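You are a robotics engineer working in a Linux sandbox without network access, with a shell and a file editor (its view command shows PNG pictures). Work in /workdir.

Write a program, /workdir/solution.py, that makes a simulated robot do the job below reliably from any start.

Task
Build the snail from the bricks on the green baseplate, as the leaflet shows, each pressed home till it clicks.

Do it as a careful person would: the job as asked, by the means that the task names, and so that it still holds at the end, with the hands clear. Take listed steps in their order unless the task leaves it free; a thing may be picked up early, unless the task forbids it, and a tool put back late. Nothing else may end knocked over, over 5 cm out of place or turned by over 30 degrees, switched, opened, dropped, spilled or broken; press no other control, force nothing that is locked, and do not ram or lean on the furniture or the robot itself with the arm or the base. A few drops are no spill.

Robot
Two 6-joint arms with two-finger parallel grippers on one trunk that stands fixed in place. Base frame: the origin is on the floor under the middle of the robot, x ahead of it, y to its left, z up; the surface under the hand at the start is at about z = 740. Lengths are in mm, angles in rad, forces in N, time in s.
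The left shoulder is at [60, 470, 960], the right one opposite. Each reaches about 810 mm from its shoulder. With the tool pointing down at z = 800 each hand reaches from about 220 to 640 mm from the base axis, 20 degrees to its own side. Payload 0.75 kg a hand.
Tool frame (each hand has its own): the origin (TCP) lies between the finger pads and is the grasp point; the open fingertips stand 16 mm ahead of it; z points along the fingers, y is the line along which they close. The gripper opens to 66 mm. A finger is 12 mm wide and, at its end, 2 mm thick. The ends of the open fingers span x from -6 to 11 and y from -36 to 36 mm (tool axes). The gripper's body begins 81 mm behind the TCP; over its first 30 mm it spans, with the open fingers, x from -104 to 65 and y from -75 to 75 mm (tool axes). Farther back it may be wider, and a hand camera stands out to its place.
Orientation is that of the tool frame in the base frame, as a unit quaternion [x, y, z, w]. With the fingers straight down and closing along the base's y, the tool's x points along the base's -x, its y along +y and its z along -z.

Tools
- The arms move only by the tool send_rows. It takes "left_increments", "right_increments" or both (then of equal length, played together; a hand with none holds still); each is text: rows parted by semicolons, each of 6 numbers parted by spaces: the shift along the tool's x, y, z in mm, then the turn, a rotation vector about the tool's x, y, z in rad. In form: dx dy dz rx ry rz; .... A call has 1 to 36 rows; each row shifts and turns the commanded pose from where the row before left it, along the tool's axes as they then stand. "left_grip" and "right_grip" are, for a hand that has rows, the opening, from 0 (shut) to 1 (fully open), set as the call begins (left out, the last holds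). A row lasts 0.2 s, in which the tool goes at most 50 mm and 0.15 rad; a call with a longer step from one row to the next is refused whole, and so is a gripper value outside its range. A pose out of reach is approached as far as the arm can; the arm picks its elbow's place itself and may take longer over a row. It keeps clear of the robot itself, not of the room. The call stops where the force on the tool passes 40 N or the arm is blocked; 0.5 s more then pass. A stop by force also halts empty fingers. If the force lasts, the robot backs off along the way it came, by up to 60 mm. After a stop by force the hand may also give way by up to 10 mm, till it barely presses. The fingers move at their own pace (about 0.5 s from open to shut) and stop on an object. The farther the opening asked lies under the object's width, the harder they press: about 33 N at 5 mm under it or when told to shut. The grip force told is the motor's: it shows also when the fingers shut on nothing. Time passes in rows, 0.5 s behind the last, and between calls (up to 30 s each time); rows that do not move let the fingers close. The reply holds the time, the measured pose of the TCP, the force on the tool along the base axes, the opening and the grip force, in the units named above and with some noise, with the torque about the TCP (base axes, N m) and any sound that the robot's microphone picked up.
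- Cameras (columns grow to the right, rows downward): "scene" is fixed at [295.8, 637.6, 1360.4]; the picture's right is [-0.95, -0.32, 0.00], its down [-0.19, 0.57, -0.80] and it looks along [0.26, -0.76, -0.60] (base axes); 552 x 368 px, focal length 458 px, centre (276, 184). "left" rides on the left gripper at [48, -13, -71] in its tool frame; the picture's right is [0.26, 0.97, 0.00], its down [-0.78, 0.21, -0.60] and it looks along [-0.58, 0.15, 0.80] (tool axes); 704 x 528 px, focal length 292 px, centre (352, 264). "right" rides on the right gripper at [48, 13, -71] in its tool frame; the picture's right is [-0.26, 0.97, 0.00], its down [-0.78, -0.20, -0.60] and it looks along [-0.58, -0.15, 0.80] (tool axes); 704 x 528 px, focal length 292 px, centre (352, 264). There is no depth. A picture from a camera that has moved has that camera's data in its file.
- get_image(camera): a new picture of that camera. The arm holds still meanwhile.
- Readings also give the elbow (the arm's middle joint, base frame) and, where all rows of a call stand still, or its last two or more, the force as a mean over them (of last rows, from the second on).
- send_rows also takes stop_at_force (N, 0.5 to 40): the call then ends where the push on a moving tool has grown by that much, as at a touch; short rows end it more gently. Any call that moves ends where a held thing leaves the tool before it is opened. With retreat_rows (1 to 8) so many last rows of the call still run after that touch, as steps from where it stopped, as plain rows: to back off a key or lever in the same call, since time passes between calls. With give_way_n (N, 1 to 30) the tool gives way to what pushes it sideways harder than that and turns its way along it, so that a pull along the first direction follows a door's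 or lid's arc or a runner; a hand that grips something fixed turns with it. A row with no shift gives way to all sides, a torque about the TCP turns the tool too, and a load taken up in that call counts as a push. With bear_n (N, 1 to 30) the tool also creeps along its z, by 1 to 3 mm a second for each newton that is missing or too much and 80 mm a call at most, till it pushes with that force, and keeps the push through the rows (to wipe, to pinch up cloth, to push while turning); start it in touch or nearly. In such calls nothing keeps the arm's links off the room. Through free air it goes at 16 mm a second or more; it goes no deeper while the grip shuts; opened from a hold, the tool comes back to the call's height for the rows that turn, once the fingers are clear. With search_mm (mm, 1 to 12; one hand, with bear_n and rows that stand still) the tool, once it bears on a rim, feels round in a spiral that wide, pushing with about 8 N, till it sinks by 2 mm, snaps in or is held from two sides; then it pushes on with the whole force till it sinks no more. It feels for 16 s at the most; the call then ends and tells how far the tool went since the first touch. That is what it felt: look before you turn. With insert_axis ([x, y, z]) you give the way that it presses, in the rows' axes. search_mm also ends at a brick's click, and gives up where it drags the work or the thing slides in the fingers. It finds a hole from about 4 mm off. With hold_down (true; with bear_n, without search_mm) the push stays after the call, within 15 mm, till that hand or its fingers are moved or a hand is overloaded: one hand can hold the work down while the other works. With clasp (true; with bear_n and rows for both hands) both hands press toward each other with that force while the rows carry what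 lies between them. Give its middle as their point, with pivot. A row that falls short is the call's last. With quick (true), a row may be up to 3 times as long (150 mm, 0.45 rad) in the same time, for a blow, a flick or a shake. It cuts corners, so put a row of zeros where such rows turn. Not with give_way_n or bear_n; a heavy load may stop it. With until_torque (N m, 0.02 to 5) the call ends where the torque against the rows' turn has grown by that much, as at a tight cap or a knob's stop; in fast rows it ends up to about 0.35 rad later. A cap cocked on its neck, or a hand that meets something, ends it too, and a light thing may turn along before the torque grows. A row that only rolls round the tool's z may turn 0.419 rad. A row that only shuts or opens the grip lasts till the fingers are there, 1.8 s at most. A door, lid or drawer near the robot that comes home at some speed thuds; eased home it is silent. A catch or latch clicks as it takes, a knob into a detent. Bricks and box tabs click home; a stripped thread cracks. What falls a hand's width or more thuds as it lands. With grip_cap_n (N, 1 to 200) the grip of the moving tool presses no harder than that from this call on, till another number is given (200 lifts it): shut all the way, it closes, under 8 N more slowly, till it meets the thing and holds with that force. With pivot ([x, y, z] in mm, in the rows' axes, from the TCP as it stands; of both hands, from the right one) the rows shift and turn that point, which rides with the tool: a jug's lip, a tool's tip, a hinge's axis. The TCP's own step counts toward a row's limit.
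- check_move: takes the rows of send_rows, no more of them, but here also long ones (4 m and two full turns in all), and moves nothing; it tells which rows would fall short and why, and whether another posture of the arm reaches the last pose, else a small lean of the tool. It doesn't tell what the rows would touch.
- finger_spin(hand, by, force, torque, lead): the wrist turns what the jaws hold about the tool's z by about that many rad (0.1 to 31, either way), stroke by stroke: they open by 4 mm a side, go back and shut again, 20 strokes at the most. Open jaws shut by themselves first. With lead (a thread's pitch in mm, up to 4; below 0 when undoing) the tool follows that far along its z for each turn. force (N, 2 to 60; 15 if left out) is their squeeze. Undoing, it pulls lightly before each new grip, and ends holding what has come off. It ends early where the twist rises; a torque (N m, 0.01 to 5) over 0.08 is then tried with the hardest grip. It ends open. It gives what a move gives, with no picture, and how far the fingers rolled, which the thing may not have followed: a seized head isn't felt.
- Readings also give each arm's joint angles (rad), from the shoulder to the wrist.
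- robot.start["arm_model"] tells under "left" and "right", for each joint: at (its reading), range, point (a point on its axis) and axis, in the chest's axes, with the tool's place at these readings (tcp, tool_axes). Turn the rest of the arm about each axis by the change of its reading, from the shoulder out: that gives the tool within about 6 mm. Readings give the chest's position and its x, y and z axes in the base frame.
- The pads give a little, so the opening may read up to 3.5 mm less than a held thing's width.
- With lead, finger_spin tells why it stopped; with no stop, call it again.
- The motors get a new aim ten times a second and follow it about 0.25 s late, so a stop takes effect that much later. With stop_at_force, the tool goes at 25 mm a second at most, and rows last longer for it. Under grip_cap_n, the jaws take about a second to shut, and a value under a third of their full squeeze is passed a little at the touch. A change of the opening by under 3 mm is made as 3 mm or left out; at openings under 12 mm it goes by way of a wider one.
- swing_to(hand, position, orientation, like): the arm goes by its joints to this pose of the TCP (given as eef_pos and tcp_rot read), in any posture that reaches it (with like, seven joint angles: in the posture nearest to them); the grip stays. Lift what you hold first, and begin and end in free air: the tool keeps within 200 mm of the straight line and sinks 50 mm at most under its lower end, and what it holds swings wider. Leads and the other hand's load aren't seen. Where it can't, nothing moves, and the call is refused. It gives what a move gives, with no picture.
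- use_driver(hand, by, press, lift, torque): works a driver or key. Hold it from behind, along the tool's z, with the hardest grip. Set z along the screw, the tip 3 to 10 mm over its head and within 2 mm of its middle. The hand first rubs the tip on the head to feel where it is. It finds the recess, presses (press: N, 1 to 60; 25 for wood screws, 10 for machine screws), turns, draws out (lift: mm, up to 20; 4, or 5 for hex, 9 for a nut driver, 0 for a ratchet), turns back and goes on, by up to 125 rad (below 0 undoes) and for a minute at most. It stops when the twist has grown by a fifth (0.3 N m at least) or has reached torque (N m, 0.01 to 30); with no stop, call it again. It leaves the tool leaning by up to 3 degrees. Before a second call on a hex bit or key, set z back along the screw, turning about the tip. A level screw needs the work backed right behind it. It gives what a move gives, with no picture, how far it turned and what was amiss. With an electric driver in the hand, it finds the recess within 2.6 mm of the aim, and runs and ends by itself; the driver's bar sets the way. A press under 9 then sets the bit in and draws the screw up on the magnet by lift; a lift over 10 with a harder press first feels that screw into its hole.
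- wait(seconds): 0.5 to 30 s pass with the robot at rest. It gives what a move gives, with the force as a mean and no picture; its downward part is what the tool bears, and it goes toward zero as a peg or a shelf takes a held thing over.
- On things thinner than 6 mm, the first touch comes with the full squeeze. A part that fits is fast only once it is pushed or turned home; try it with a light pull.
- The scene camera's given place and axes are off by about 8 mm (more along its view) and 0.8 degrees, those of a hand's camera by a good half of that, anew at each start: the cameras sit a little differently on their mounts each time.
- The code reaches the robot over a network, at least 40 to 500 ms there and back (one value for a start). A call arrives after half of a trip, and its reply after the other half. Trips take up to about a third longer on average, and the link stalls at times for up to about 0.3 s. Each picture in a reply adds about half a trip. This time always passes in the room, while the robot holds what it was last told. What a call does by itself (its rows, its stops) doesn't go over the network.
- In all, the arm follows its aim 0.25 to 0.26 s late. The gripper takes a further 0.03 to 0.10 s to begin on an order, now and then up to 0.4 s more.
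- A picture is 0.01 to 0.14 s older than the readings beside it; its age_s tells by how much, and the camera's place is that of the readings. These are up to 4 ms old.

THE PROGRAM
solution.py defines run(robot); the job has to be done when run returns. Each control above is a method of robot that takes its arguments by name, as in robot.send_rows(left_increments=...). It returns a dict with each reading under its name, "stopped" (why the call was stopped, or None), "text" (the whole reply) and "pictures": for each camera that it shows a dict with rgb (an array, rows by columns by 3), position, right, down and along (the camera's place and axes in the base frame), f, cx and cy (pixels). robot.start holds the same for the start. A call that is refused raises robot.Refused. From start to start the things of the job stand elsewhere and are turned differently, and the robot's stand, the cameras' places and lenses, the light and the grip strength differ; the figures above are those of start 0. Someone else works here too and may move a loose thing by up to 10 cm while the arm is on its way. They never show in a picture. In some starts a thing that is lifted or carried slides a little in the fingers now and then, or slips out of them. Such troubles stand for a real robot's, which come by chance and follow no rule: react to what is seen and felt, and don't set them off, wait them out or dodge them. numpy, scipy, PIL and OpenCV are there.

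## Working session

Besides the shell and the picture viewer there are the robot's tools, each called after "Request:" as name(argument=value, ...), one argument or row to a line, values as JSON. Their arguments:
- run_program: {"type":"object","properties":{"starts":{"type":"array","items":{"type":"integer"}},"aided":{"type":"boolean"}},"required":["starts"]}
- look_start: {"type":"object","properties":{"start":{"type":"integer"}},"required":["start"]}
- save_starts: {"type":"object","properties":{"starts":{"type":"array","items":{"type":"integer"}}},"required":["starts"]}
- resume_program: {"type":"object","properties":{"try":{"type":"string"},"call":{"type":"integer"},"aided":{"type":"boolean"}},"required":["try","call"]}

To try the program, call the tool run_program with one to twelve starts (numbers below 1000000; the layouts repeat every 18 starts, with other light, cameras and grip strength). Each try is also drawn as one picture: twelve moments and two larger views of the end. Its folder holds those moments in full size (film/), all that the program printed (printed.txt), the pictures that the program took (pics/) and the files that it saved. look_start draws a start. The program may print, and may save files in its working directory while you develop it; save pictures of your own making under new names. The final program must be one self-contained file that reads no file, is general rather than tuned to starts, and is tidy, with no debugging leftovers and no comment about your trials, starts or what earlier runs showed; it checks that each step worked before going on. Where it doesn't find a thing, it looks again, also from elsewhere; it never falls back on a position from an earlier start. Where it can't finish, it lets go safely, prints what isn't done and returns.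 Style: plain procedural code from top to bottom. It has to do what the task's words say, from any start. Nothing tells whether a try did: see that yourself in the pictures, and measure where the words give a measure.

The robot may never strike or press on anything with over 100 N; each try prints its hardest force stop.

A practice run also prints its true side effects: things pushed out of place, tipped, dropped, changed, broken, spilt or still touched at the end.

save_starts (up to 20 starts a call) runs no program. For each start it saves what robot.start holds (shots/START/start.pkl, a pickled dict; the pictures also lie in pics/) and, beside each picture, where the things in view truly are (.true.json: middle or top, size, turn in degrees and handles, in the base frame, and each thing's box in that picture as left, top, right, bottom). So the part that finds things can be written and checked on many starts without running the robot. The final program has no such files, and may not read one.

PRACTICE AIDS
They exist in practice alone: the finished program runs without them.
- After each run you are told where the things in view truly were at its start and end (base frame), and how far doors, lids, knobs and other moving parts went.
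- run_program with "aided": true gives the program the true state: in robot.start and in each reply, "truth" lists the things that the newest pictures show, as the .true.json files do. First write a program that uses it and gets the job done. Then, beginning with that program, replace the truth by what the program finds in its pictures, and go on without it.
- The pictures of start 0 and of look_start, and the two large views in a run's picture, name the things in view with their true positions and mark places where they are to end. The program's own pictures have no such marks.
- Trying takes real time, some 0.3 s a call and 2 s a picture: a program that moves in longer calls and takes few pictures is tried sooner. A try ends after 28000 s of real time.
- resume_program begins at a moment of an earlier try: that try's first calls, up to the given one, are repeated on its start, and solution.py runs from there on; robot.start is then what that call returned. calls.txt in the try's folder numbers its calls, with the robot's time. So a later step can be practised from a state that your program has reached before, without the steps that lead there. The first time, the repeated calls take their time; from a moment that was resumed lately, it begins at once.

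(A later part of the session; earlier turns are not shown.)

```bash
cd /workdir && cat p2_sight.py
```

```text
# ---------------------------------------------------------------- pictures

def camera_pose(picture):
    u, _, vt = np.linalg.svd(np.c_[picture['right'], picture['down'], picture['along']])
    return frame(u @ vt, picture['position'])


def blur(image, sigma):
    return cv2.GaussianBlur(image, (0, 0), sigma)


def morph(mask, operation, size):
    disc = cv2.getStructuringElement(cv2.MORPH_ELLIPSE, (size, size))
    return cv2.morphologyEx(mask.astype(np.uint8), operation, disc) > 0


def make_view(picture):
    """A picture with its gradients; the root evens out edges in light and shade."""
    image = blur(np.sqrt(picture['rgb'].astype(np.float32) + 8) * 16, 0.7)
    return dict(rgb=picture['rgb'], image=image, f=picture['f'],
                centre=np.array([picture['cx'], picture['cy']]) - 0.5)


def gradients(image):
    return cv2.Sobel(image, -1, 1, 0) / 8, cv2.Sobel(image, -1, 0, 1) / 8


def project(view, points):
    """Pixels of points given in the camera's axes."""
    return view['f'] * points[:, :2] / points[:, 2:].clip(3) + view['centre']


def pixels(view, points):
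    """Pixel indices of points in the base frame, and which of them are in sight."""
    local = apply(inv(view['pose']), points)
    uv = project(view, local)
    seen = (local[:, 2] > 20) & (uv > 4).all(1) & (uv < np.array(view['mask'].shape[::-1]) - 5).all(1)
    u, v = np.where(seen[:, None], uv, 0).round().astype(int).T
    return (v, u), seen & ~view['mask'][v, u]


def on_plane(view, uv, pose, z):
    """Where the pixels' rays meet the plane at height z in the axes of pose."""
    camera = inv(pose) @ view['pose']
    rays = np.c_[(uv - view['centre']) / view['f'], np.ones(len(uv))] @ camera[:3, :3].T
    return camera[:3, 3] + rays * (z - camera[2, 3]) / rays[:, 2:].clip(None, -0.02)


def seen_from_above(view, image, corner, scale, size):
    """The image as it falls on the level plane through corner; zero where it is hidden."""
    lens = np.r_[np.c_[view['f'] * np.eye(2), view['centre']], [[0, 0, 1]]]
    plane = np.c_[SAME[:, :2] / scale, np.r_[corner, 1]]
    matrix = lens @ inv(view['pose'])[:3] @ plane
    flags = cv2.INTER_LINEAR | cv2.WARP_INVERSE_MAP
    j, i = np.mgrid[:size[1], :size[0]]
    seen = cv2.warpPerspective(np.float32(~view['mask']), matrix, size, flags=flags) > 0.99
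    seen &= matrix[2, 0] * i + matrix[2, 1] * j + matrix[2, 2] > 20
    return cv2.warpPerspective(np.float32(image), matrix, size, flags=flags), seen


def covered_by(view, points):
    """The pixels in the hull of points given in the camera's axes."""
    mask = np.zeros(view['rgb'].shape[:2], np.uint8)
    uv = project(view, points).round().clip(-4000, 4000).astype(np.int32)
    cv2.fillConvexPoly(mask, cv2.convexHull(uv), 1)
    return mask > 0


def silhouette(view, shape, pose):
    return covered_by(view, apply(inv(view['pose']) @ pose, shape['hull']))


def finger_mask(view, mount, margin):
    mask = np.zeros(view['rgb'].shape[:2], bool)
    for side in (-1, 1):
        sections = [finger_section(section, view['width'], side) for section in FINGER]
        for lower, upper in zip(sections, sections[1:]):
            mask |= covered_by(view, apply(inv(mount), np.array(lower + upper)))
    return morph(mask, cv2.MORPH_DILATE, 2 * margin + 1)


def finger_corners(views, mount):
    """Pixels of the open fingertips, which are all that stays dark in every view."""
    brightest = np.max([view['rgb'].max(2) for view in views], axis=0)
    found = []
    for corner in FINGER_CORNERS:
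        onward = corner + [1, -np.sign(corner[1]), 0]
        near, far = project(views[0], apply(inv(mount), np.array([corner, onward])))
        u0, v0 = near.astype(int) - 50
        patch = cv2.resize(brightest[v0:v0 + 100, u0:u0 + 100], None, fx=3, fy=3,
                           interpolation=cv2.INTER_CUBIC)
        level, _ = cv2.threshold(patch, 0, 1, cv2.THRESH_OTSU)
        dark = morph(patch < level, cv2.MORPH_OPEN, 3)
        v, u = np.nonzero(largest_part(dark))
        uv = (np.c_[u, v] + 0.5) / 3 - 0.5 + [u0, v0]
        found.append(uv[np.argmax(uv @ (far - near))])
    return np.array(found)


def largest_part(mask):
    count, labels, stats, _ = cv2.connectedComponentsWithStats(mask.astype(np.uint8), connectivity=4)
    return labels == 1 + np.argmax(stats[1:, cv2.CC_STAT_AREA]) if count > 1 else mask


def surfaces(view):
    """Masks of the bare table and of each colour, judged against the table's own tint."""
    gx, gy = gradients(view['image'])
    edge = np.sqrt((blur(gx, 0.7) ** 2 + blur(gy, 0.7) ** 2).sum(2))
    rgb, clear = blur(np.float32(view['rgb']), 1) + 4, ~view['mask']
    calm = clear & (edge < 3) & (rgb.max(2) < 1.8 * rgb.min(2)) & (rgb.max(2) > 50)
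    table = largest_part(morph(calm, cv2.MORPH_OPEN, 5))
    tint = np.median(rgb[table if table.any() else clear], axis=0)
    hue, saturation, value = cv2.split(cv2.cvtColor(np.float32(rgb / tint), cv2.COLOR_RGB2HSV))
    black = clear & (value < 0.33) & (saturation < 0.5)
    vivid = clear & ~black & (saturation > 0.2)
    pale = ~morph(vivid | black | ~clear, cv2.MORPH_DILATE, 7)
    white = morph(morph(pale & (edge > 4.5), cv2.MORPH_CLOSE, 13) & pale, cv2.MORPH_OPEN, 13)
    return dict(table=table & ~vivid, pale=pale, black=black, white=white,
                yellow=vivid & (hue > 15) & (hue < 70), green=vivid & (hue > 80) & (hue < 180),
                blue=vivid & (hue > 190) & (hue < 270), red=vivid & ((hue < 15) | (hue > 300)))


# ---------------------------------------------------------------- fitting shapes to edges

def visible_edges(view, pose, parts, others):
    """Edge points of the parts (shape, place in pose) that nothing hides, and their directions."""
    eye = view['pose'][:3, 3]
    points, tangents = [], []
    for shape, place in parts:
        point, tangent = outline(shape, apply(inv(pose @ place), eye))
        points.append(apply(place, point))
        tangents.append(tangent @ place[:3, :3].T)
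    points, tangents = np.vstack(points), np.vstack(tangents)
    seen = pixels(view, apply(pose, points))[1]
    for shape, where in [*others, *((shape, pose @ place) for shape, place in parts[::-1])]:
        back = inv(where)
        seen[seen] = ~hides(shape, apply(back @ pose, points[seen]), apply(back, eye))
    return points[seen], tangents[seen]


def edge_normals(view, pose, points, tangents):
    """The edge points in the camera's axes, their pixels and the edges' normals there."""
    relative = inv(view['pose']) @ pose
    local = apply(relative, points)
    uv = project(view, local)
    along = project(view, apply(relative, points + 0.1 * tangents)) - uv
    along /= norm(along, axis=1)[:, None] + 1e-9
    return local, uv, np.c_[-along[:, 1], along[:, 0]]


def edge_field(view, sigma):
    """The direction of the picture's edges, as a vector at twice their angle."""
    if sigma not in view:
        gx, gy = gradients(view['image'])
        xx, yy, xy = (blur((a * b).sum(2), sigma) for a, b in ((gx, gx), (gy, gy), (gx, gy)))
        view[sigma] = np.dstack([xx - yy, 2 * xy]) * (~view['mask'] / (xx + yy + 6))[..., None]
    return view[sigma]


def seek(view, pose, parts, moves, others=(), sigma=1.5, most=400):
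    """The best of the moves from pose, its match with the edges (-1 to 1) and their number."""
    points, tangents = visible_edges(view, pose, parts, others)
    count = len(points)
    if count < 20:
        return pose, 0.0, count
    some = np.linspace(0, count - 1, min(count, most)).astype(int)
    nx, ny = edge_normals(view, pose, points[some], tangents[some])[2].T
    wanted = np.float32(np.c_[nx * nx - ny * ny, 2 * nx * ny])
    tried = np.float32(inv(view['pose']) @ pose @ moves)
    local = tried[:, :3, :3] @ np.float32(points[some].T) + tried[:, :3, 3:]
    scale = np.float32(view['f']) / local[:, 2].clip(1)
    u, v = (local[:, k] * scale + np.float32(view['centre'][k]) for k in (0, 1))
    match = (cv2.remap(edge_field(view, sigma), u, v, cv2.INTER_LINEAR) * wanted).sum(2).mean(1)
    return pose @ moves[np.argmax(match)], float(match.max()), count


def rate(view, pose, parts, others=()):
    """How well the parts match at this pose, and the weight of that evidence."""
    _, match, count = seek(view, pose, parts, SAME[None], others, 0.8, 3000)
    return match, (match - 0.35) * count


def edges_nearby(view, uv, normals, reach):
    """Offsets along each normal, with the strength of the edge found at each."""
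    offsets = np.arange(-reach - 1, reach + 1.01, 0.5)
    xy = np.float32(uv[:, None] + normals[:, None] * offsets[:, None])
    profile = cv2.remap(view['image'], xy[..., 0], xy[..., 1], cv2.INTER_CUBIC,
                        borderMode=cv2.BORDER_REPLICATE)
    slope = norm(profile[:, 2:] - profile[:, :-2], axis=2)
    before, here, after = slope[:, :-2], slope[:, 1:-1], slope[:, 2:]
    peak = (here >= before) & (here > after)
    refined = 0.25 * (before - after) / np.minimum(before - 2 * here + after, -1e-6)
    return offsets[2:-2] + refined * peak, here * peak


def fit(view, start, parts, others=(), slack=(3, 0.02), widths=(2.5, 1.5, 1, 0.8)):
    """Draw the parts onto the picture's edges. Returns the pose and its information matrix."""
    pose, information = start, np.zeros((6, 6))
    prior = np.diag(np.repeat(slack, 3) ** -2.0)
    for width in widths:
        points, tangents = visible_edges(view, pose, parts, others)
        if len(points) < 10:
            break
        for _ in range(2):
            local, uv, normals = edge_normals(view, pose, points, tangents)
            offsets, strength = edges_nearby(view, uv, normals, 2.5 * width + 1)
            push = np.c_[normals, -(normals * local[:, :2]).sum(1) / local[:, 2]]
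            push = view['f'] / local[:, 2:] * push @ (inv(view['pose']) @ pose)[:3, :3]
            jacobian = np.c_[push, np.cross(points, push)]
            strayed, step = step_of(inv(start) @ pose), np.zeros(6)
            for _ in range(4):
                miss = (offsets - (jacobian @ step)[:, None]) / width
                weights = strength ** 2 * np.exp(-0.5 * miss ** 2)
                total = weights.sum(1)
                target = (weights * offsets).sum(1) / (total + 1e-9)
                weighted = jacobian.T * (total / (total + 30) / (8 * width ** 2))
                information = weighted @ jacobian
                step = np.linalg.solve(information + prior, weighted @ target - prior @ strayed)
            pose = pose @ moved(step)
    return pose, information


# ---------------------------------------------------------------- finding the baseplate

def stud_tops(view, z):
    """Points at height z round which the picture shows a stud's ring."""
    scale, size = 1.5, 990
    corner = np.r_[view['pose'][:2, 3] + 100 * view['pose'][:2, 2] - size / scale / 2, z]
    image, seen = seen_from_above(view, view['image'], corner, scale, (size, size))
    gx, gy = gradients(image)
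    xx, yy, xy = (gx * gx).sum(2), (gy * gy).sum(2), (gx * gy).sum(2)
    weight = seen / (xx + yy + 4)
    v, u = np.mgrid[-8:9, -8:9]
    band = np.abs(np.hypot(u, v) / scale - 3.7) < 1.3
    kernel = band / band.sum() * np.exp(2j * np.arctan2(v, u))
    response = (cv2.filter2D((xx - yy) * weight, -1, kernel.real)
                + cv2.filter2D(2 * xy * weight, -1, kernel.imag))
    peaks = seen & (response > 0.25) & (response == cv2.dilate(response, np.ones((15, 15))))
    j, i = np.nonzero(peaks)
    return corner + np.c_[i, j, 0 * i] / scale


def stud_lattice(view, green):
    """The lattice of studs on green: its pose and the cells with a stud; else None."""
    top = SHAPES['base']['top']
    studs = stud_tops(view, TABLE + top)
    index, seen = pixels(view, studs)
    studs = studs[seen & morph(green, cv2.MORPH_DILATE, 15)[index]]
    if len(studs) < 10:
        return None
    apart = (studs[:, None, :2] - studs[:, :2]) @ [1, 1j]
    cross = ((np.abs(np.abs(apart) - PITCH) < 1.8) * np.exp(4j * np.angle(apart))).sum(1)
    order = np.abs((np.abs(apart) < 36) @ cross) * (np.abs(cross) > 2.5)
    if order.max() < 15:
        return None
    seed = flat(*studs[order.argmax(), :2], TABLE, np.angle(cross[order.argmax()]) / 4)
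    uv = project(view, apply(inv(view['pose']), studs))
    units, change = np.array([5, 5, 10, 0.03, 0.03, 0.1]), np.zeros(6)

    def placed(change):
        return on_plane(view, uv, seed @ moved(change * units), top)[:, :2]

    for radius in (26, 40, 60, 90, 130, 220, 220):
        points = placed(change)
        cells = np.round(points / PITCH)
        use = (norm(points - PITCH * cells, axis=1) < 3) & (norm(points, axis=1) < radius)
        change = least_squares(lambda x: np.r_[2 * (placed(x) - PITCH * cells)[use].ravel(), x],
                               change, loss='soft_l1').x
    return seed @ moved(change * units), cells[use].astype(int)


def find_baseplate(view):
    """The baseplate's pose, up to half a turn, if the picture leaves no doubt; else None."""
    surface = surfaces(view)
    found = stud_lattice(view, surface['green'])
    if found is None:
        return None
    lattice, cells = found
    i, j = np.mgrid[-14:15, -14:15]
    evidence = np.zeros(i.size)
    for dx, dy in ((-5, -5), (-5, 5), (5, -5), (5, 5)):
        points = np.c_[i.ravel() * PITCH + dx, j.ravel() * PITCH + dy, np.full(i.size, THIN)]
        index, seen = pixels(view, apply(lattice, points))
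        evidence += seen * (1.0 * surface['green'][index] - surface['pale'][index]) / 4
    evidence = evidence.reshape(i.shape)
    evidence[cells[:, 0] + 14, cells[:, 1] + 14] = 1
    options = sorted((evidence[a:a + n, b:b + m].sum(), a, b, n, m) for n, m in ((12, 6), (6, 12))
                     for a in range(15 - n, 15) for b in range(15 - m, 15))
    score, a, b, n, m = options[-1]
    if score < 15 or score - options[-2][0] < 1:
        return None
    middle = (np.array([a + (n - 1) / 2, b + (m - 1) / 2]) - 14) * PITCH
    return lattice @ flat(*middle, 0, 0 if n > m else np.pi / 2)


def track(view, pose, parts, others=()):
    """The pose of the baseplate and what is built on it, sought near pose, and its match."""
    near = grid(span(9, 1), span(9, 1), angles=span(0.06, 0.015))
    pose = fit(view, seek(view, pose, parts, near, others)[0], parts, others)[0]
    for _ in range(6):
        options = [pose @ flat(x, y, 0) for x, y in
                   ((0, 0), (PITCH, 0), (-PITCH, 0), (0, PITCH), (0, -PITCH))]
        ratings = np.array([rate(view, option, parts, others) for option in options])
        best = ratings[:, 1].argmax()
        if best == 0:
            break
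        pose = fit(view, options[best], parts, others)[0]
    return pose, ratings[best, 0]


# ---------------------------------------------------------------- finding loose bricks

def best_upright_pose(view, shape, points, sigma):
    """The pose in which the shape best matches the edges round these points of the table."""
    middle, parts = points.mean(0), [(shape, SAME)]
    reach = np.maximum(8, np.ptp(points, axis=0) / 2 - shape['b'])
    shifts = grid(span(reach[0], 2), span(reach[1], 2))
    tries = []
    for yaw in np.arange(0, 2 * np.pi / shape['alike'], np.pi / 24):
        spin = flat(0, 0, 0, yaw)
        pose = flat(middle[0], middle[1], TABLE) @ spin
        tries.append(seek(view, pose, parts, spin.T @ shifts @ spin, sigma=sigma, most=200))
    pose = max(tries, key=lambda found: found[1])[0]
    return fit(view, pose, parts, slack=(2, 0.015), widths=(2 * sigma, 2, 1.2, 0.8))[0]


def identify(view, colour, blob):
    """The upright piece that best explains a patch of colour; else None."""
    v, u = np.nonzero(blob)
    points, eye = on_plane(view, np.c_[u, v], SAME, TABLE + 12), view['pose'][:3, 3]
    ray = points.mean(0) - eye
    area = len(u) * (ray @ view['pose'][:3, 2] / view['f']) ** 2
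    if (norm(ray) > min(400, -2 * ray[2]) or np.ptp(points, axis=0).max() > 150
            or area < (70 if colour == 'black' else 300)):
        return None
    options = []
    for kind in sorted({kind for its_colour, kind, *_ in LEAFLET if its_colour == colour}):
        shape = SHAPES[kind]
        pose = best_upright_pose(view, shape, points, 1.5 if norm(ray) > 200 else 3.0)
        match, evidence = rate(view, pose, [(shape, SAME)])
        area = silhouette(view, shape, pose) & ~view['mask']
        filled = (area & blob).sum() / max(1, area.sum())
        whole = pixels(view, apply(pose, outline(shape, apply(inv(pose), eye))[0]))[1].mean()
        if match > 0.5 and filled > 0.5:
            options.append(dict(colour=colour, shape=shape, pose=pose, match=match, whole=whole,
                                evidence=evidence * filled ** 2, grade=whole ** 4 / norm(ray)))
    best = max(options, key=lambda option: option['evidence'], default=None)
    return best if best and best['whole'] > 0.8 else None


def find_bricks(view, surface, ignored):
    """All upright pieces in the picture, outside the ignored pixels."""
    found = []
    for colour in ('yellow', 'red', 'blue', 'black', 'white'):
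        mask = morph(surface[colour] & ~ignored, cv2.MORPH_CLOSE, 5)
        for _ in range(2):
            count, labels = cv2.connectedComponents(np.uint8(morph(mask, cv2.MORPH_OPEN, 3)))
            mask = np.zeros_like(mask)
            for blob in (labels == k for k in range(1, count)):
                brick = identify(view, colour, blob)
                if brick:
                    found.append(brick)
                    area = silhouette(view, brick['shape'], brick['pose'])
                    ignored = ignored | morph(area, cv2.MORPH_DILATE, 7)
                    mask |= blob & ~ignored
    return found
```

```bash
cd /workdir && cat p3_arm.py
```

```text
# ---------------------------------------------------------------- the arms

JOINTS = [0, 1, 3, 4, 5, 6]
WAIST, SHOULDER, ELBOW, ROLL, WRIST, SPIN = range(6)


def make_arm(start, name):
    """An arm's state: its chain, joint angles as read and as aimed, and its camera's mount."""
    model, chest = start['arm_model'][name], np.array(start['chest position'])
    at, limits, point, axis = (np.array(model[key], float)[JOINTS]
                               for key in ('at', 'range', 'point', 'axis'))
    u, _, vt = np.linalg.svd(np.array(model['tool_axes']).T)
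    arm = dict(name=name, side=1 if name == 'left' else -1, at=at, limits=limits,
               point=point + chest, axis=axis / norm(axis, axis=1)[:, None],
               home=frame(u @ vt, model['tcp'] + chest), error=np.zeros(6), lag=SAG.copy(),
               way=np.zeros(6), held=None, corners=None, parked=False)
    arm['hand_length'] = norm(arm['home'][:3, 3] - arm['point'][WRIST])
    take_reading(arm, start)
    arm['aim'] = arm['q'] + SAG
    mount = inv(forward(arm, arm['q'])[0]) @ camera_pose(start['pictures'][name])
    arm['given_mount'] = arm['mount'] = frame(mount[:3, :3], [48, -13 * arm['side'], -71])
    return arm


def forward(arm, q):
    """The tool's pose and Jacobian at these joint angles."""
    pose, axes, points = SAME, np.zeros((6, 3)), np.zeros((6, 3))
    for j, rotation in enumerate(turn(arm['axis'] * (q - arm['at'])[:, None])):
        axes[j], points[j] = pose[:3, :3] @ arm['axis'][j], apply(pose, arm['point'][j])
        pose = pose @ frame(rotation, arm['point'][j] - rotation @ arm['point'][j])
    pose = pose @ arm['home']
    return pose, np.r_[np.cross(axes, pose[:3, 3] - points).T, axes.T]


def solve(arm, goal, q):
    """Joint angles near q that give this pose; else None."""
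    for _ in range(30):
        pose, jacobian = forward(arm, q)
        miss = gap(pose, goal)
        if np.abs(miss * [1, 1, 1, 200, 200, 200]).max() < 0.01:
            return q
        step = np.linalg.lstsq(jacobian, miss, rcond=None)[0]
        q = q + step * min(1, 0.4 / np.abs(step).max())
    return None


def tool(arm):
    """Where the tool truly is, going by the calibration."""
    return forward(arm, arm['q'] + arm['error'])[0]


def outward(arm, point):
    """Direction from the shoulder to a point, as an angle about the vertical."""
    return np.arctan2(*(point[:2] - arm['point'][SHOULDER][:2])[::-1])


def stretch(arm, pose):
    """Distance from the shoulder to the wrist."""
    return norm(pose[:3, 3] - arm['hand_length'] * pose[:3, 2] - arm['point'][SHOULDER])


def posture(arm, pose):
    """Joint readings for a pose, elbow up and away from the limits; else None."""
    if stretch(arm, pose) > 598:
        return None
    waist = outward(arm, pose[:3, 3] - arm['hand_length'] * pose[:3, 2])
    spin = wrapped(waist - yaw_of(pose) - np.pi)
    q = solve(arm, pose, np.array([waist, 0.7, 1.2, 0, 1.1, spin]))
    if q is None:
        return None
    q = wrapped(q - arm['error'])
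    free = (q > arm['limits'][:, 0] + 0.04) & (q < arm['limits'][:, 1] - 0.04)
    return q if free.all() and q[WRIST] > 0.2 and abs(q[ROLL]) < 1.5 else None


def within_reach(arm, pose):
    """The pose, drawn toward the shoulder as far as is needed."""
    angle = outward(arm, pose[:3, 3])
    while stretch(arm, pose) > 592 and norm(pose[:2, 3] - arm['point'][SHOULDER][:2]) > 300:
        pose = flat(-3 * np.cos(angle), -3 * np.sin(angle), 0) @ pose
    return pose


def take_reading(arm, reply):
    name = arm['name']
    pose = frame(Rotation.from_quat(reply[name + '_tcp_rot']).as_matrix(), reply[name + '_eef_pos'])
    coarse = np.array(reply[name + '_joint angles'])[JOINTS]
    fine = solve(arm, pose, coarse)
    arm.update(q=coarse if fine is None else fine, position=pose[:3, 3],
               width=reply[name + '_gripper_width'])
    if 'click' in reply.get('text', ''):
        world['clicked'] = True
    note_reply(arm, reply)


def anchor(arm):
    """Give the aim as a whole pose, since it drifts over many increments."""
    pose = forward(arm, arm['aim'])[0]
    take_reading(arm, world['robot'].swing_to(
        hand=arm['name'], position=pose[:3, 3].tolist(),
        orientation=Rotation.from_matrix(pose[:3, :3]).as_quat().tolist(),
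        like=np.insert(arm['aim'], 2, 0).tolist()))


def send(arm, aims, grip=None, rest=1):
    """Take the arm through these joint aims. Returns False if the move was stopped."""
    rows, last = [], forward(arm, arm['aim'])[0]
    for before, after in zip([arm['aim'], *aims], aims):
        step = step_of(inv(last) @ forward(arm, after)[0])
        count = int(max(norm(step[:3]) / 44, norm(step[3:]) / 0.135)) + 1
        for aim in np.linspace(before, after, count + 1)[1:]:
            pose = forward(arm, aim)[0]
            rows.append(step_of(inv(last) @ pose))
            last = pose
    rows += [np.zeros(6)] * rest
    for first in range(0, len(rows), 36):
        text = '; '.join(' '.join('%.5f' % value for value in row) for row in rows[first:first + 36])
        order = {arm['name'] + '_increments': text}
        if grip is not None:
            order[arm['name'] + '_grip'] = min(1.0, grip / 66)
        reply = world['robot'].send_rows(**order)
        take_reading(arm, reply)
        if reply['stopped']:
            arm.update(aim=arm['q'].copy(), way=np.zeros(6))
            return False
    if len(aims):
        arm['aim'] = aims[-1].copy()
    return True


def set_grip(arm, width):
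    send(arm, [], grip=width, rest=5)


def glide(arm, *goals, step=28, grip=None, touching=False):
    """Move in straight lines through the goals, leading each joint by its sag and friction."""
    start, last, way, aims = arm['q'], arm['q'], arm['way'], []
    for goal in goals:
        end = posture(arm, goal)
        if end is None:
            raise Setback('a pose is out of reach')
        here, there = forward(arm, start)[0][:3, 3], forward(arm, end)[0][:3, 3]
        change = end - start
        turning = np.abs(change[[WAIST, ROLL, SPIN]]).sum() + abs(change[[SHOULDER, ELBOW, WRIST]].sum())
        count = int(max(norm(there - here) / step, turning / 0.12)) + 1
        for share in np.arange(1, count + 1) / count:
            q = start + share * change
            straight = solve(arm, frame(forward(arm, q)[0][:3, :3], here + share * (there - here)), q)
            if straight is not None and straight[ELBOW] > 0.1 and np.abs(straight - q).max() < 0.6:
                q = straight
            moving = np.abs(q - last) > 0.001
            way, last = np.where(moving, np.sign(q - last), way), np.where(moving, q, last)
            aims.append(q + arm['lag'] + FRICTION * way)
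        start = end
    arm.update(way=way, parked=False)
    if not send(arm, aims, grip):
        raise Setback('the arm was stopped')
    if not touching:
        lag = (arm['lag'] + arm['aim'] - arm['q'] - FRICTION * way) / 2
        arm['lag'] = lag.clip(SAG - 0.02, SAG + 0.02)


def swing_shoulder(arm, rise, force=0.0):
    """Raise or lower the tool by the shoulder alone, so that friction holds the other joints."""
    lever = -forward(arm, arm['q'])[1][2, SHOULDER]
    arm['way'][SHOULDER] = -1 if rise > 0 else 1
    aim = arm['aim'].copy()
    aim[SHOULDER] = ((arm['q'] + arm['lag'] + FRICTION * arm['way'])[SHOULDER]
                     - rise / lever + force * lever / SHOULDER_STIFFNESS)
    return send(arm, np.linspace(arm['aim'], aim, 4)[1:], rest=2)


def bear(arm, resting, force):
    """Push straight down by this force more than the resting aim does."""
    levers = -forward(arm, arm['q'])[1][2]
    aim = resting.copy()
    aim[SHOULDER] += force * levers[SHOULDER] / SHOULDER_STIFFNESS
    aim[ELBOW] += force * levers[ELBOW] / ELBOW_STIFFNESS
    return send(arm, np.linspace(arm['aim'], aim, 4)[1:], rest=2)


def landing_miss(arm, goal):
    """How far the tool is over the goal, and by what it would miss it if the shoulder sank."""
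    pose, jacobian = forward(arm, arm['q'] + arm['error'])
    miss = gap(pose, goal)
    return -miss[2], miss - jacobian[:, SHOULDER] / jacobian[2, SHOULDER] * miss[2]


def nudge(arm, goal, radius):
    """Inch the waist and wrist till the shoulder alone would land the tool on the goal."""
    joints = [WAIST, WRIST, SPIN]
    for count in range(24):
        height, miss = landing_miss(arm, goal)
        if norm(miss[:2]) + 0.5 * radius * abs(miss[5]) < 0.45 + 0.012 * count or height < 1:
            break
        jacobian = forward(arm, arm['q'] + arm['error'])[1][[0, 1, 5]][:, joints]
        change = np.linalg.solve(jacobian, miss[[0, 1, 5]])
        change *= np.abs(change) * [450, 200, radius] > [0.2, 0.25, 0.15]
        way = np.where(change == 0, arm['way'][joints], np.sign(change))
        aim = arm['aim'].copy()
        aim[joints] += 0.7 * change + 0.5 * FRICTION[joints] * (way - arm['way'][joints])
        arm['way'][joints] = way
        if not send(arm, [aim]):
            raise Setback('the arm was stopped')
    note('nudge', count, 'h', height, 'miss', miss[:2], np.degrees(miss[3:]))


# ---------------------------------------------------------------- the hand cameras

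def look(arm):
    """A new picture from the hand's camera, with the camera's pose."""
    picture = world['robot'].get_image(camera=arm['name'])['pictures'][arm['name']]
    rotation = camera_pose(picture)[:3, :3] @ arm['given_mount'][:3, :3].T
    q = solve(arm, frame(rotation, arm['position']), arm['q'])
    if q is not None:
        arm['q'] = q
    view = dict(make_view(picture), q=arm['q'], width=arm['width'])
    return placed_view(arm, view)


def placed_view(arm, view):
    """The view with the pose and the finger mask that the present calibration gives."""
    view['pose'] = forward(arm, view['q'] + arm['error'])[0] @ arm['mount']
    view['mask'] = finger_mask(view, arm['mount'], 18 if arm['mount'] is arm['given_mount'] else 3)
    return view


def calibrate(arm, sightings):
    """Fit the joints' errors and the camera's mount to the fingertips and to sightings
    (view, pose in the camera's axes, information) of the resting baseplate.

    Returns the baseplate's pose, or None if the sightings disagree.
    """
    first = sightings[0][0]['pose'] @ sightings[0][1]
    spread = np.r_[0.005, 0.012, 0.012, 0.025, 0.025, 0.08, 5, 5, 7, [0.007] * 3, 100, 100, 3, 1]
    floor = np.diag([0.4] * 3 + [0.002] * 3) ** 2
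    weights = [np.linalg.cholesky(inv(30 * inv(information) + floor)).T
               for _, _, information in sightings]

    def model(x):
        x = x * spread
        base = flat(first[0, 3] + x[12], first[1, 3] + x[13], TABLE + x[14], yaw_of(first) + x[15])
        return x[:6], moved(x[6:12]) @ arm['given_mount'], base

    def misses(x):
        error, mount, base = model(x)
        tips = project(sightings[0][0], apply(inv(mount), FINGER_CORNERS)) - arm['corners']
        return np.concatenate([x, tips.ravel()] + [
            weight @ step_of(inv(forward(arm, view['q'] + error)[0] @ mount @ local) @ base)
            for (view, local, _), weight in zip(sightings, weights)])

    result = least_squares(misses, np.zeros(16), loss='soft_l1')
    note('calibrate', arm['name'], len(sightings), 'cost', result.cost, np.degrees(result.x[:6] * spread[:6]), result.x[6:9] * spread[6:9], model(result.x)[2][:3, 3])
    if result.cost > 15 + 2.5 * len(sightings):
        return None
    arm['error'], arm['mount'], base = model(result.x)
    return base
```

```bash
cd /workdir && sed -n 1,370p p4_job.py
```

```text
# ---------------------------------------------------------------- what stands where

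MAP_CORNER, MAP_CELL, MAP_SIZE = np.array([160.0, -720.0, TABLE]), 5.0, (130, 240)


def built_parts():
    return [(SHAPES['base'], SAME)] + [(piece['shape'], piece['place']) for piece in world['built']]


def obstacles(apart_from=None):
    """Shape and pose of all that stands on the table."""
    return ([(brick['shape'], brick['pose']) for brick in world['loose'] if brick is not apart_from]
            + [(shape, world['base'] @ place) for shape, place in built_parts()])


def clearance(points, things):
    return min(distance_to(shape, pose, points).min() for shape, pose in things)


def map_value(name, points):
    cells = np.round((points[:, :2] - MAP_CORNER[:2]) / MAP_CELL).astype(int)
    i, j = cells.clip(0, np.array(MAP_SIZE) - 1).T
    return world[name][j, i]


def map_table():
    """From the bare table seen so far: the room to its bounds, and the depth past its far ones."""
    table = np.uint8(world['bare'])
    for shape, pose in obstacles():
        cells = (apply(pose, shape['hull'])[:, :2] - MAP_CORNER[:2]) / MAP_CELL
        cv2.fillConvexPoly(table, cv2.convexHull(cells.round().astype(np.int32)), 1)
    table = largest_part(morph(morph(table, cv2.MORPH_CLOSE, 11), cv2.MORPH_OPEN, 5))
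    open_air = np.maximum.accumulate(table[:, ::-1], axis=1)[:, ::-1]
    world['room'] = MAP_CELL * cv2.distanceTransform(np.uint8(table), cv2.DIST_L2, 3)
    world['beyond'] = MAP_CELL * cv2.distanceTransform(np.uint8(~open_air), cv2.DIST_L2, 3)
    note_map()


def overhang(points):
    """How far the points reach past the bare table, toward what may stand behind it."""
    return max(0, (map_value('beyond', points) - 0.2 * (points[:, 2] - TABLE)).max())


def scan(view):
    """Bring the list of loose bricks up to date with a picture. Returns those seen in it."""
    surface = surfaces(view)
    bare, seen = seen_from_above(view, surface['table'], MAP_CORNER, 1 / MAP_CELL, MAP_SIZE)
    j, i = np.mgrid[:MAP_SIZE[1], :MAP_SIZE[0]]
    eye = (view['pose'][:3, 3] - MAP_CORNER) / MAP_CELL
    world['bare'] |= seen & (bare > 0.5) & (np.hypot(i - eye[0], j - eye[1]) < 1.5 * eye[2])
    work = np.zeros_like(view['mask'])
    for shape, place in built_parts()[1:]:
        work |= silhouette(view, shape, world['base'] @ place)
    found = [brick for brick in find_bricks(view, surface, morph(work, cv2.MORPH_DILATE, 15))
             if distance_to(SHAPES['base'], world['base'], brick['pose'][None, :3, 3])[0] > 0]
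    loose = []
    for brick in world['loose']:
        area = silhouette(view, brick['shape'], brick['pose'])
        middle = brick['pose'][None, :3, 3]
        in_sight = pixels(view, middle)[1][0] and norm(middle - view['pose'][:3, 3]) < 350
        if not (in_sight and surface['table'][area & ~view['mask']].mean() > 0.8):
            loose.append(brick)
    for brick in found:
        rivals = [other for other in loose if same_spot(brick, other)]
        if all(brick['grade'] > 0.8 * other['grade'] for other in rivals):
            loose = [other for other in loose if not same_spot(brick, other)] + [brick]
    world['loose'] = loose
    return found


def same_spot(brick, other):
    apart = norm(brick['pose'][:2, 3] - other['pose'][:2, 3])
    if brick['colour'] == other['colour']:
        return apart < max(24, brick['shape']['b'] + other['shape']['b'] - 2)
    return apart < 0.7 * (brick['shape']['b'] + other['shape']['b'])


def same_sort(brick, other):
    return brick['colour'] == other['colour'] and brick['shape'] is other['shape']


def forget(brick):
    world['loose'] = [other for other in world['loose'] if other is not brick]


# ---------------------------------------------------------------- getting about

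def travel(arm, goal, grip=None):
    """Go to a pose over whatever stands on the way."""
    start = tool(arm)
    line = np.linspace(start[:3, 3], goal[:3, 3], 20) * [1, 1, 0] + [0, 0, TABLE]
    top = TABLE + SHAPES['2x2']['top']
    for shape, place in built_parts() if world['base'] is not None else []:
        pose = world['base'] @ place
        if distance_to(shape, frame(pose[:3, :3], [*pose[:2, 3], TABLE]), line).min() < 85:
            top = max(top, pose[2, 3] + shape['top'])
    height = top + 42 + 40 * max(norm(pose[:2, 2]) for pose in (start, goal))
    way = [within_reach(arm, raised(pose, height - pose[2, 3]))
           for pose in (start, goal) if pose[2, 3] < height - 5]
    glide(arm, *way, goal, grip=grip)


def park(arm):
    if not arm['parked']:
        now = tool(arm)
        rest = pointing([330, 400 * arm['side'], 960], -arm['side'] * 0.5)
        glide(arm, within_reach(arm, raised(now, max(0, 890 - now[2, 3]))), rest)
        arm['parked'] = True


def call_on(name):
    """The arm of that name, with the other one out of its way."""
    park(world['left' if name == 'right' else 'right'])
    return world[name]


def overlook(arm, point, height, swing=0.0):
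    """Look down on a point, with the camera facing outward but for the swing."""
    yaw = outward(arm, point) + swing
    travel(arm, within_reach(arm, pointing([point[0], point[1], TABLE + height], yaw)), grip=66)
    return look(arm)


def sight_baseplate(view, others=()):
    """Find the baseplate anywhere in a picture: its pose and information matrix, or None."""
    pose = find_baseplate(view)
    if pose is None:
        return None
    parts = built_parts()
    options = [fit(view, option, parts, others, slack=(50, 0.3))
               for option in alike_poses(SHAPES['base'], pose)[:2 if world['built'] else 1]]
    pose, information = max(options, key=lambda option: rate(view, option[0], parts, others)[1])
    if not world['built'] and np.cos(yaw_of(pose) - world['heading']) < 0:
        pose, information = fit(view, pose @ flat(0, 0, 0, np.pi), parts, others, slack=(50, 0.3))
    if not world['built']:
        world['heading'] = yaw_of(pose)
    return (pose, information) if rate(view, pose, parts, others)[0] > 0.35 else None


def calibrate_on_baseplate(arm, views, vantages):
    """Calibrate on these views and on more from round the baseplate. Returns all the views."""
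    for _ in range(3):
        sightings = []

        def write_down(view):
            found = sight_baseplate(view)
            if found:
                sightings.append((view, inv(view['pose']) @ found[0], found[1]))
                world['base'] = flat(*found[0][:2, 3], TABLE, yaw_of(found[0]))

        for view in views:
            write_down(view)
        if world['base'] is None:
            raise Setback('the baseplate is not seen')
        for height, swing in vantages:
            views = views + [overlook(arm, world['base'][:3, 3], height, swing)]
            write_down(views[-1])
        base = calibrate(arm, sightings) if len(sightings) > 1 else None
        if base is not None:
            world['base'] = base
            return views
        views, vantages = [], [(170, 0), (150, 0.7), (150, -0.7), (120, 0.2)]
    raise Setback('the camera could not be calibrated')


def sweep(arm, x, height, swing):
    """Pictures from along the arm's side of the table."""
    views = []
    for y in range(-470, -100, 90) if arm['side'] < 0 else range(400, 100, -90):
        pose = pointing([x, y, TABLE + height], -arm['side'] * (1.31 + swing), -0.15)
        travel(arm, within_reach(arm, pose), grip=66)
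        views.append(look(arm))
    return views


def survey(x=450, height=180, swing=0.0):
    """Look over the whole table with both hands; the first time, calibrate them too."""
    for name in ('right', 'left'):
        arm = call_on(name)
        views = sweep(arm, x, height, swing)
        if arm['mount'] is arm['given_mount']:
            arm['corners'] = finger_corners(views, arm['mount'])
            views += calibrate_on_baseplate(arm, views, [(160, 0.6), (140, -0.6)])[-2:]
        for view in views:
            scan(placed_view(arm, view))
    map_table()
    note_loose()


def refind_baseplate(arm):
    """Look for the baseplate round where it last was."""
    for height, swing in ((150, 0), (200, 0.5), (200, -0.5), (240, 0)):
        view = overlook(arm, world['base'][:3, 3], height, swing)
        found = sight_baseplate(view)
        if found:
            world['base'] = found[0]
            scan(view)
            return
    raise Setback('the baseplate is not seen')


# ---------------------------------------------------------------- picking and putting

def grasp_on(shape, yaw, lean=0.0):
    """The tool's pose in a piece's axes, and the width between the fingers."""
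    tips = 0 if shape['height'] < BRICK else 6
    middle = [-3 if shape['kind'] == 'slope' else 0, 0, tips + 6 * (np.cos(lean) + np.sin(lean))]
    width = 2 * (shape['b'] if abs(np.sin(yaw)) < 0.5 else shape['a'])
    return pointing(middle, yaw, lean) @ flat(0, 0, 6 - TIP), width


def awkwardness(arm, pose, width, things):
    """A cost for having the open hand at a pose; infinite where it cannot be."""
    q = posture(arm, pose)
    if q is None or stretch(arm, raised(pose, 45)) > 596 or abs(q[SPIN]) > 2.9:
        return np.inf
    points = apply(pose, hand_points(width + 16))
    room = clearance(points, things)
    if room < 0.5:
        return np.inf
    return (8 * max(0, 7 - room) + 2 * overhang(points) + 3 * abs(q[SPIN]) + 10 * abs(q[ROLL])
            + max(0, stretch(arm, pose) - 570) + 60 * norm(pose[:2, 2]))


def grasp_options(arm, brick, yaws, leans):
    """The ways to take a brick, the easiest first: cost, its pose, the grasp and the width."""
    options, things = [], obstacles(apart_from=brick)
    for pose in alike_poses(brick['shape'], brick['pose']):
        for yaw in yaws:
            for lean in leans:
                grasp, width = grasp_on(brick['shape'], yaw, lean)
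                cost = awkwardness(arm, pose @ grasp, width, things)
                if cost < np.inf:
                    options.append((cost, pose, grasp, width))
    return sorted(options, key=lambda option: option[0])


def hand_yaw(piece):
    """The hand faces the snail's head; for the round bricks, which stand abreast, across it."""
    across = np.pi / 2 if piece['shape']['kind'] == 'round' else 0
    return across - yaw_of(piece['place'])


def building_grasp(brick, piece):
    """The way for the right hand to take a brick for that piece's place; else None."""
    options = grasp_options(world['right'], brick, [hand_yaw(piece)], [0])
    return options[0] if options and options[0][0] < 70 else None


def holds(arm):
    return arm['held'] is not None and abs(arm['width'] - arm['held']['width']) < 6


def close_on(arm, brick, pose, grasp, width):
    """Go down round a brick, shut the hand on it and lift it."""
    goal, thin = pose @ grasp, brick['shape']['height'] < BRICK
    glide(arm, raised(goal, 24), step=10, grip=width + 18)
    for _ in range(3):
        glide(arm, raised(goal, -3 if thin else 0), step=5, touching=thin)
        miss = gap(tool(arm), goal)
        if norm(miss[:2]) < 2.5 and miss[2] > -3.5:
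            break
        glide(arm, raised(goal, 24), step=10)
    else:
        raise Setback('the fingers did not get round the brick')
    set_grip(arm, 0)
    place = inv(tool(arm)) @ pose
    place[1, 3] = 0
    arm['held'] = dict(brick, place=place, width=width - 1)
    note('grasp miss', miss[:3], 'width', arm['width'])
    if not holds(arm):
        raise Setback('the brick is not in the hand')
    forget(brick)
    glide(arm, within_reach(arm, raised(tool(arm), 42)), step=12)
    if not holds(arm):
        raise Setback('the brick slipped out')


def pick(arm, brick, option):
    """Go over a loose brick, make sure of it from close by and take it."""
    _, expected, grasp, width = option
    travel(arm, raised(expected @ grasp, 45), grip=66)
    anchor(arm)
    forget(brick)
    view = look(arm)
    for seen in scan(view):
        if same_sort(seen, brick) and norm(seen['pose'][:2, 3] - expected[:2, 3]) < 25:
            pose = flat(*seen['pose'][:3, 3], yaw_of(expected if seen['shape']['kind'] == 'round' else seen['pose']))
            pose = min(alike_poses(seen['shape'], pose), key=lambda pose: abs(gap(pose, expected)[5]))
            note('pick', arm['name'], seen['colour'], seen['shape']['kind'], pose[:3, 3], 'off', gap(expected, pose)[[0, 1, 5]], 'match', seen['match'], 'lean', norm(grasp[:2, 2]), 'cost', option[0])
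            if awkwardness(arm, pose @ grasp, width, obstacles(seen)) < option[0] + 40:
                return close_on(arm, seen, pose, grasp, width)
    raise Setback('the brick is not as it was')


def put(arm, pose):
    """Set the held brick down on the table and leave it."""
    held = arm['held']
    goal = pose @ inv(held['place'])
    travel(arm, raised(goal, 40))
    if not holds(arm):
        raise Setback('the brick slipped out')
    glide(arm, raised(goal, 10), step=10)
    glide(arm, raised(goal, -2), step=4, touching=True)
    set_grip(arm, held['width'] + 16)
    arm['held'] = None
    world['loose'].append(dict(held, pose=pose, grade=0))
    glide(arm, within_reach(arm, raised(goal, 45)), step=12)


def free_spots(shape, things):
    """Points of the table with room for a brick and the fingers."""
    spots = grid(np.arange(240, 680, 12), np.arange(-560, 400, 12), [TABLE])[:, :3, 3]
    spots = spots[map_value('room', spots) > shape['radius'] + 14]
    for other, pose in things:
        spots = spots[distance_to(other, pose, spots) > shape['radius'] + 20]
    return spots


def put_option(arm, brick, grasp, width, spots, suits):
    """The easiest spot that suits and the brick's pose there, with a cost; else None."""
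    things, best = obstacles(apart_from=brick), None
    shoulder = arm['point'][SHOULDER]
    reach = norm(spots[:, :2] - shoulder[:2], axis=1) - arm['hand_length'] * norm(grasp[:2, 2])
    spots = spots[(reach > 280) & (reach < 585)]
    costs = 0.05 * norm(spots - brick['pose'][:3, 3], axis=1)
    for spot, cost in sorted(zip(spots, costs), key=lambda pair: pair[1])[:25]:
        for swing in (0, 0.6, -0.6, 1.5, -1.5):
            pose = flat(*spot, outward(arm, spot) + swing - yaw_of(grasp) + np.pi)
            total = cost + awkwardness(arm, pose @ grasp, width, things)
            if total < (best[0] if best else np.inf) and suits(pose):
                best = total, pose
    return best


def shift_brick(brick, spots, suits=lambda pose: True):
    """Carry a brick to one of the spots with either hand. Returns False if there is no way."""
    yaws = {'slope': [0, np.pi], '2x3': [0, np.pi / 2]}.get(brick['shape']['kind'], [0])
    plans = []
    for arm in (world['right'], world['left']):
        for lean in (0, 0.15, 0.3, 0.45, 0.6):
            for option in grasp_options(arm, brick, yaws, [lean])[:1]:
                if option[0] < min((plan[0] for plan in plans), default=np.inf):
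                    target = put_option(arm, brick, *option[2:], spots, suits)
                    if target:
                        plans.append((option[0] + target[0], arm['name'], option, target[1]))
    if not plans:
        return False
    _, name, option, pose = min(plans, key=lambda plan: plan[0])
    arm = call_on(name)
    note('shift', name, brick['colour'], brick['shape']['kind'], brick['pose'][:2, 3], 'to', pose[:2, 3])
    pick(arm, brick, option)
    put(arm, pose)
    return True


def drag(arm, start, end, width):
    """Press the fingertips on something and draw it along the table."""
    travel(arm, raised(start, 40), grip=width)
    glide(arm, raised(start, 12), step=10)
    glide(arm, raised(start, -5), step=4, touching=True)
    glide(arm, raised(end, -5), step=10, touching=True)
    swing_shoulder(arm, 5)
    glide(arm, raised(end, 40), step=10)


def reach_of(name, points):
    return norm(points[..., :2] - world[name]['point'][SHOULDER][:2], axis=-1)
```

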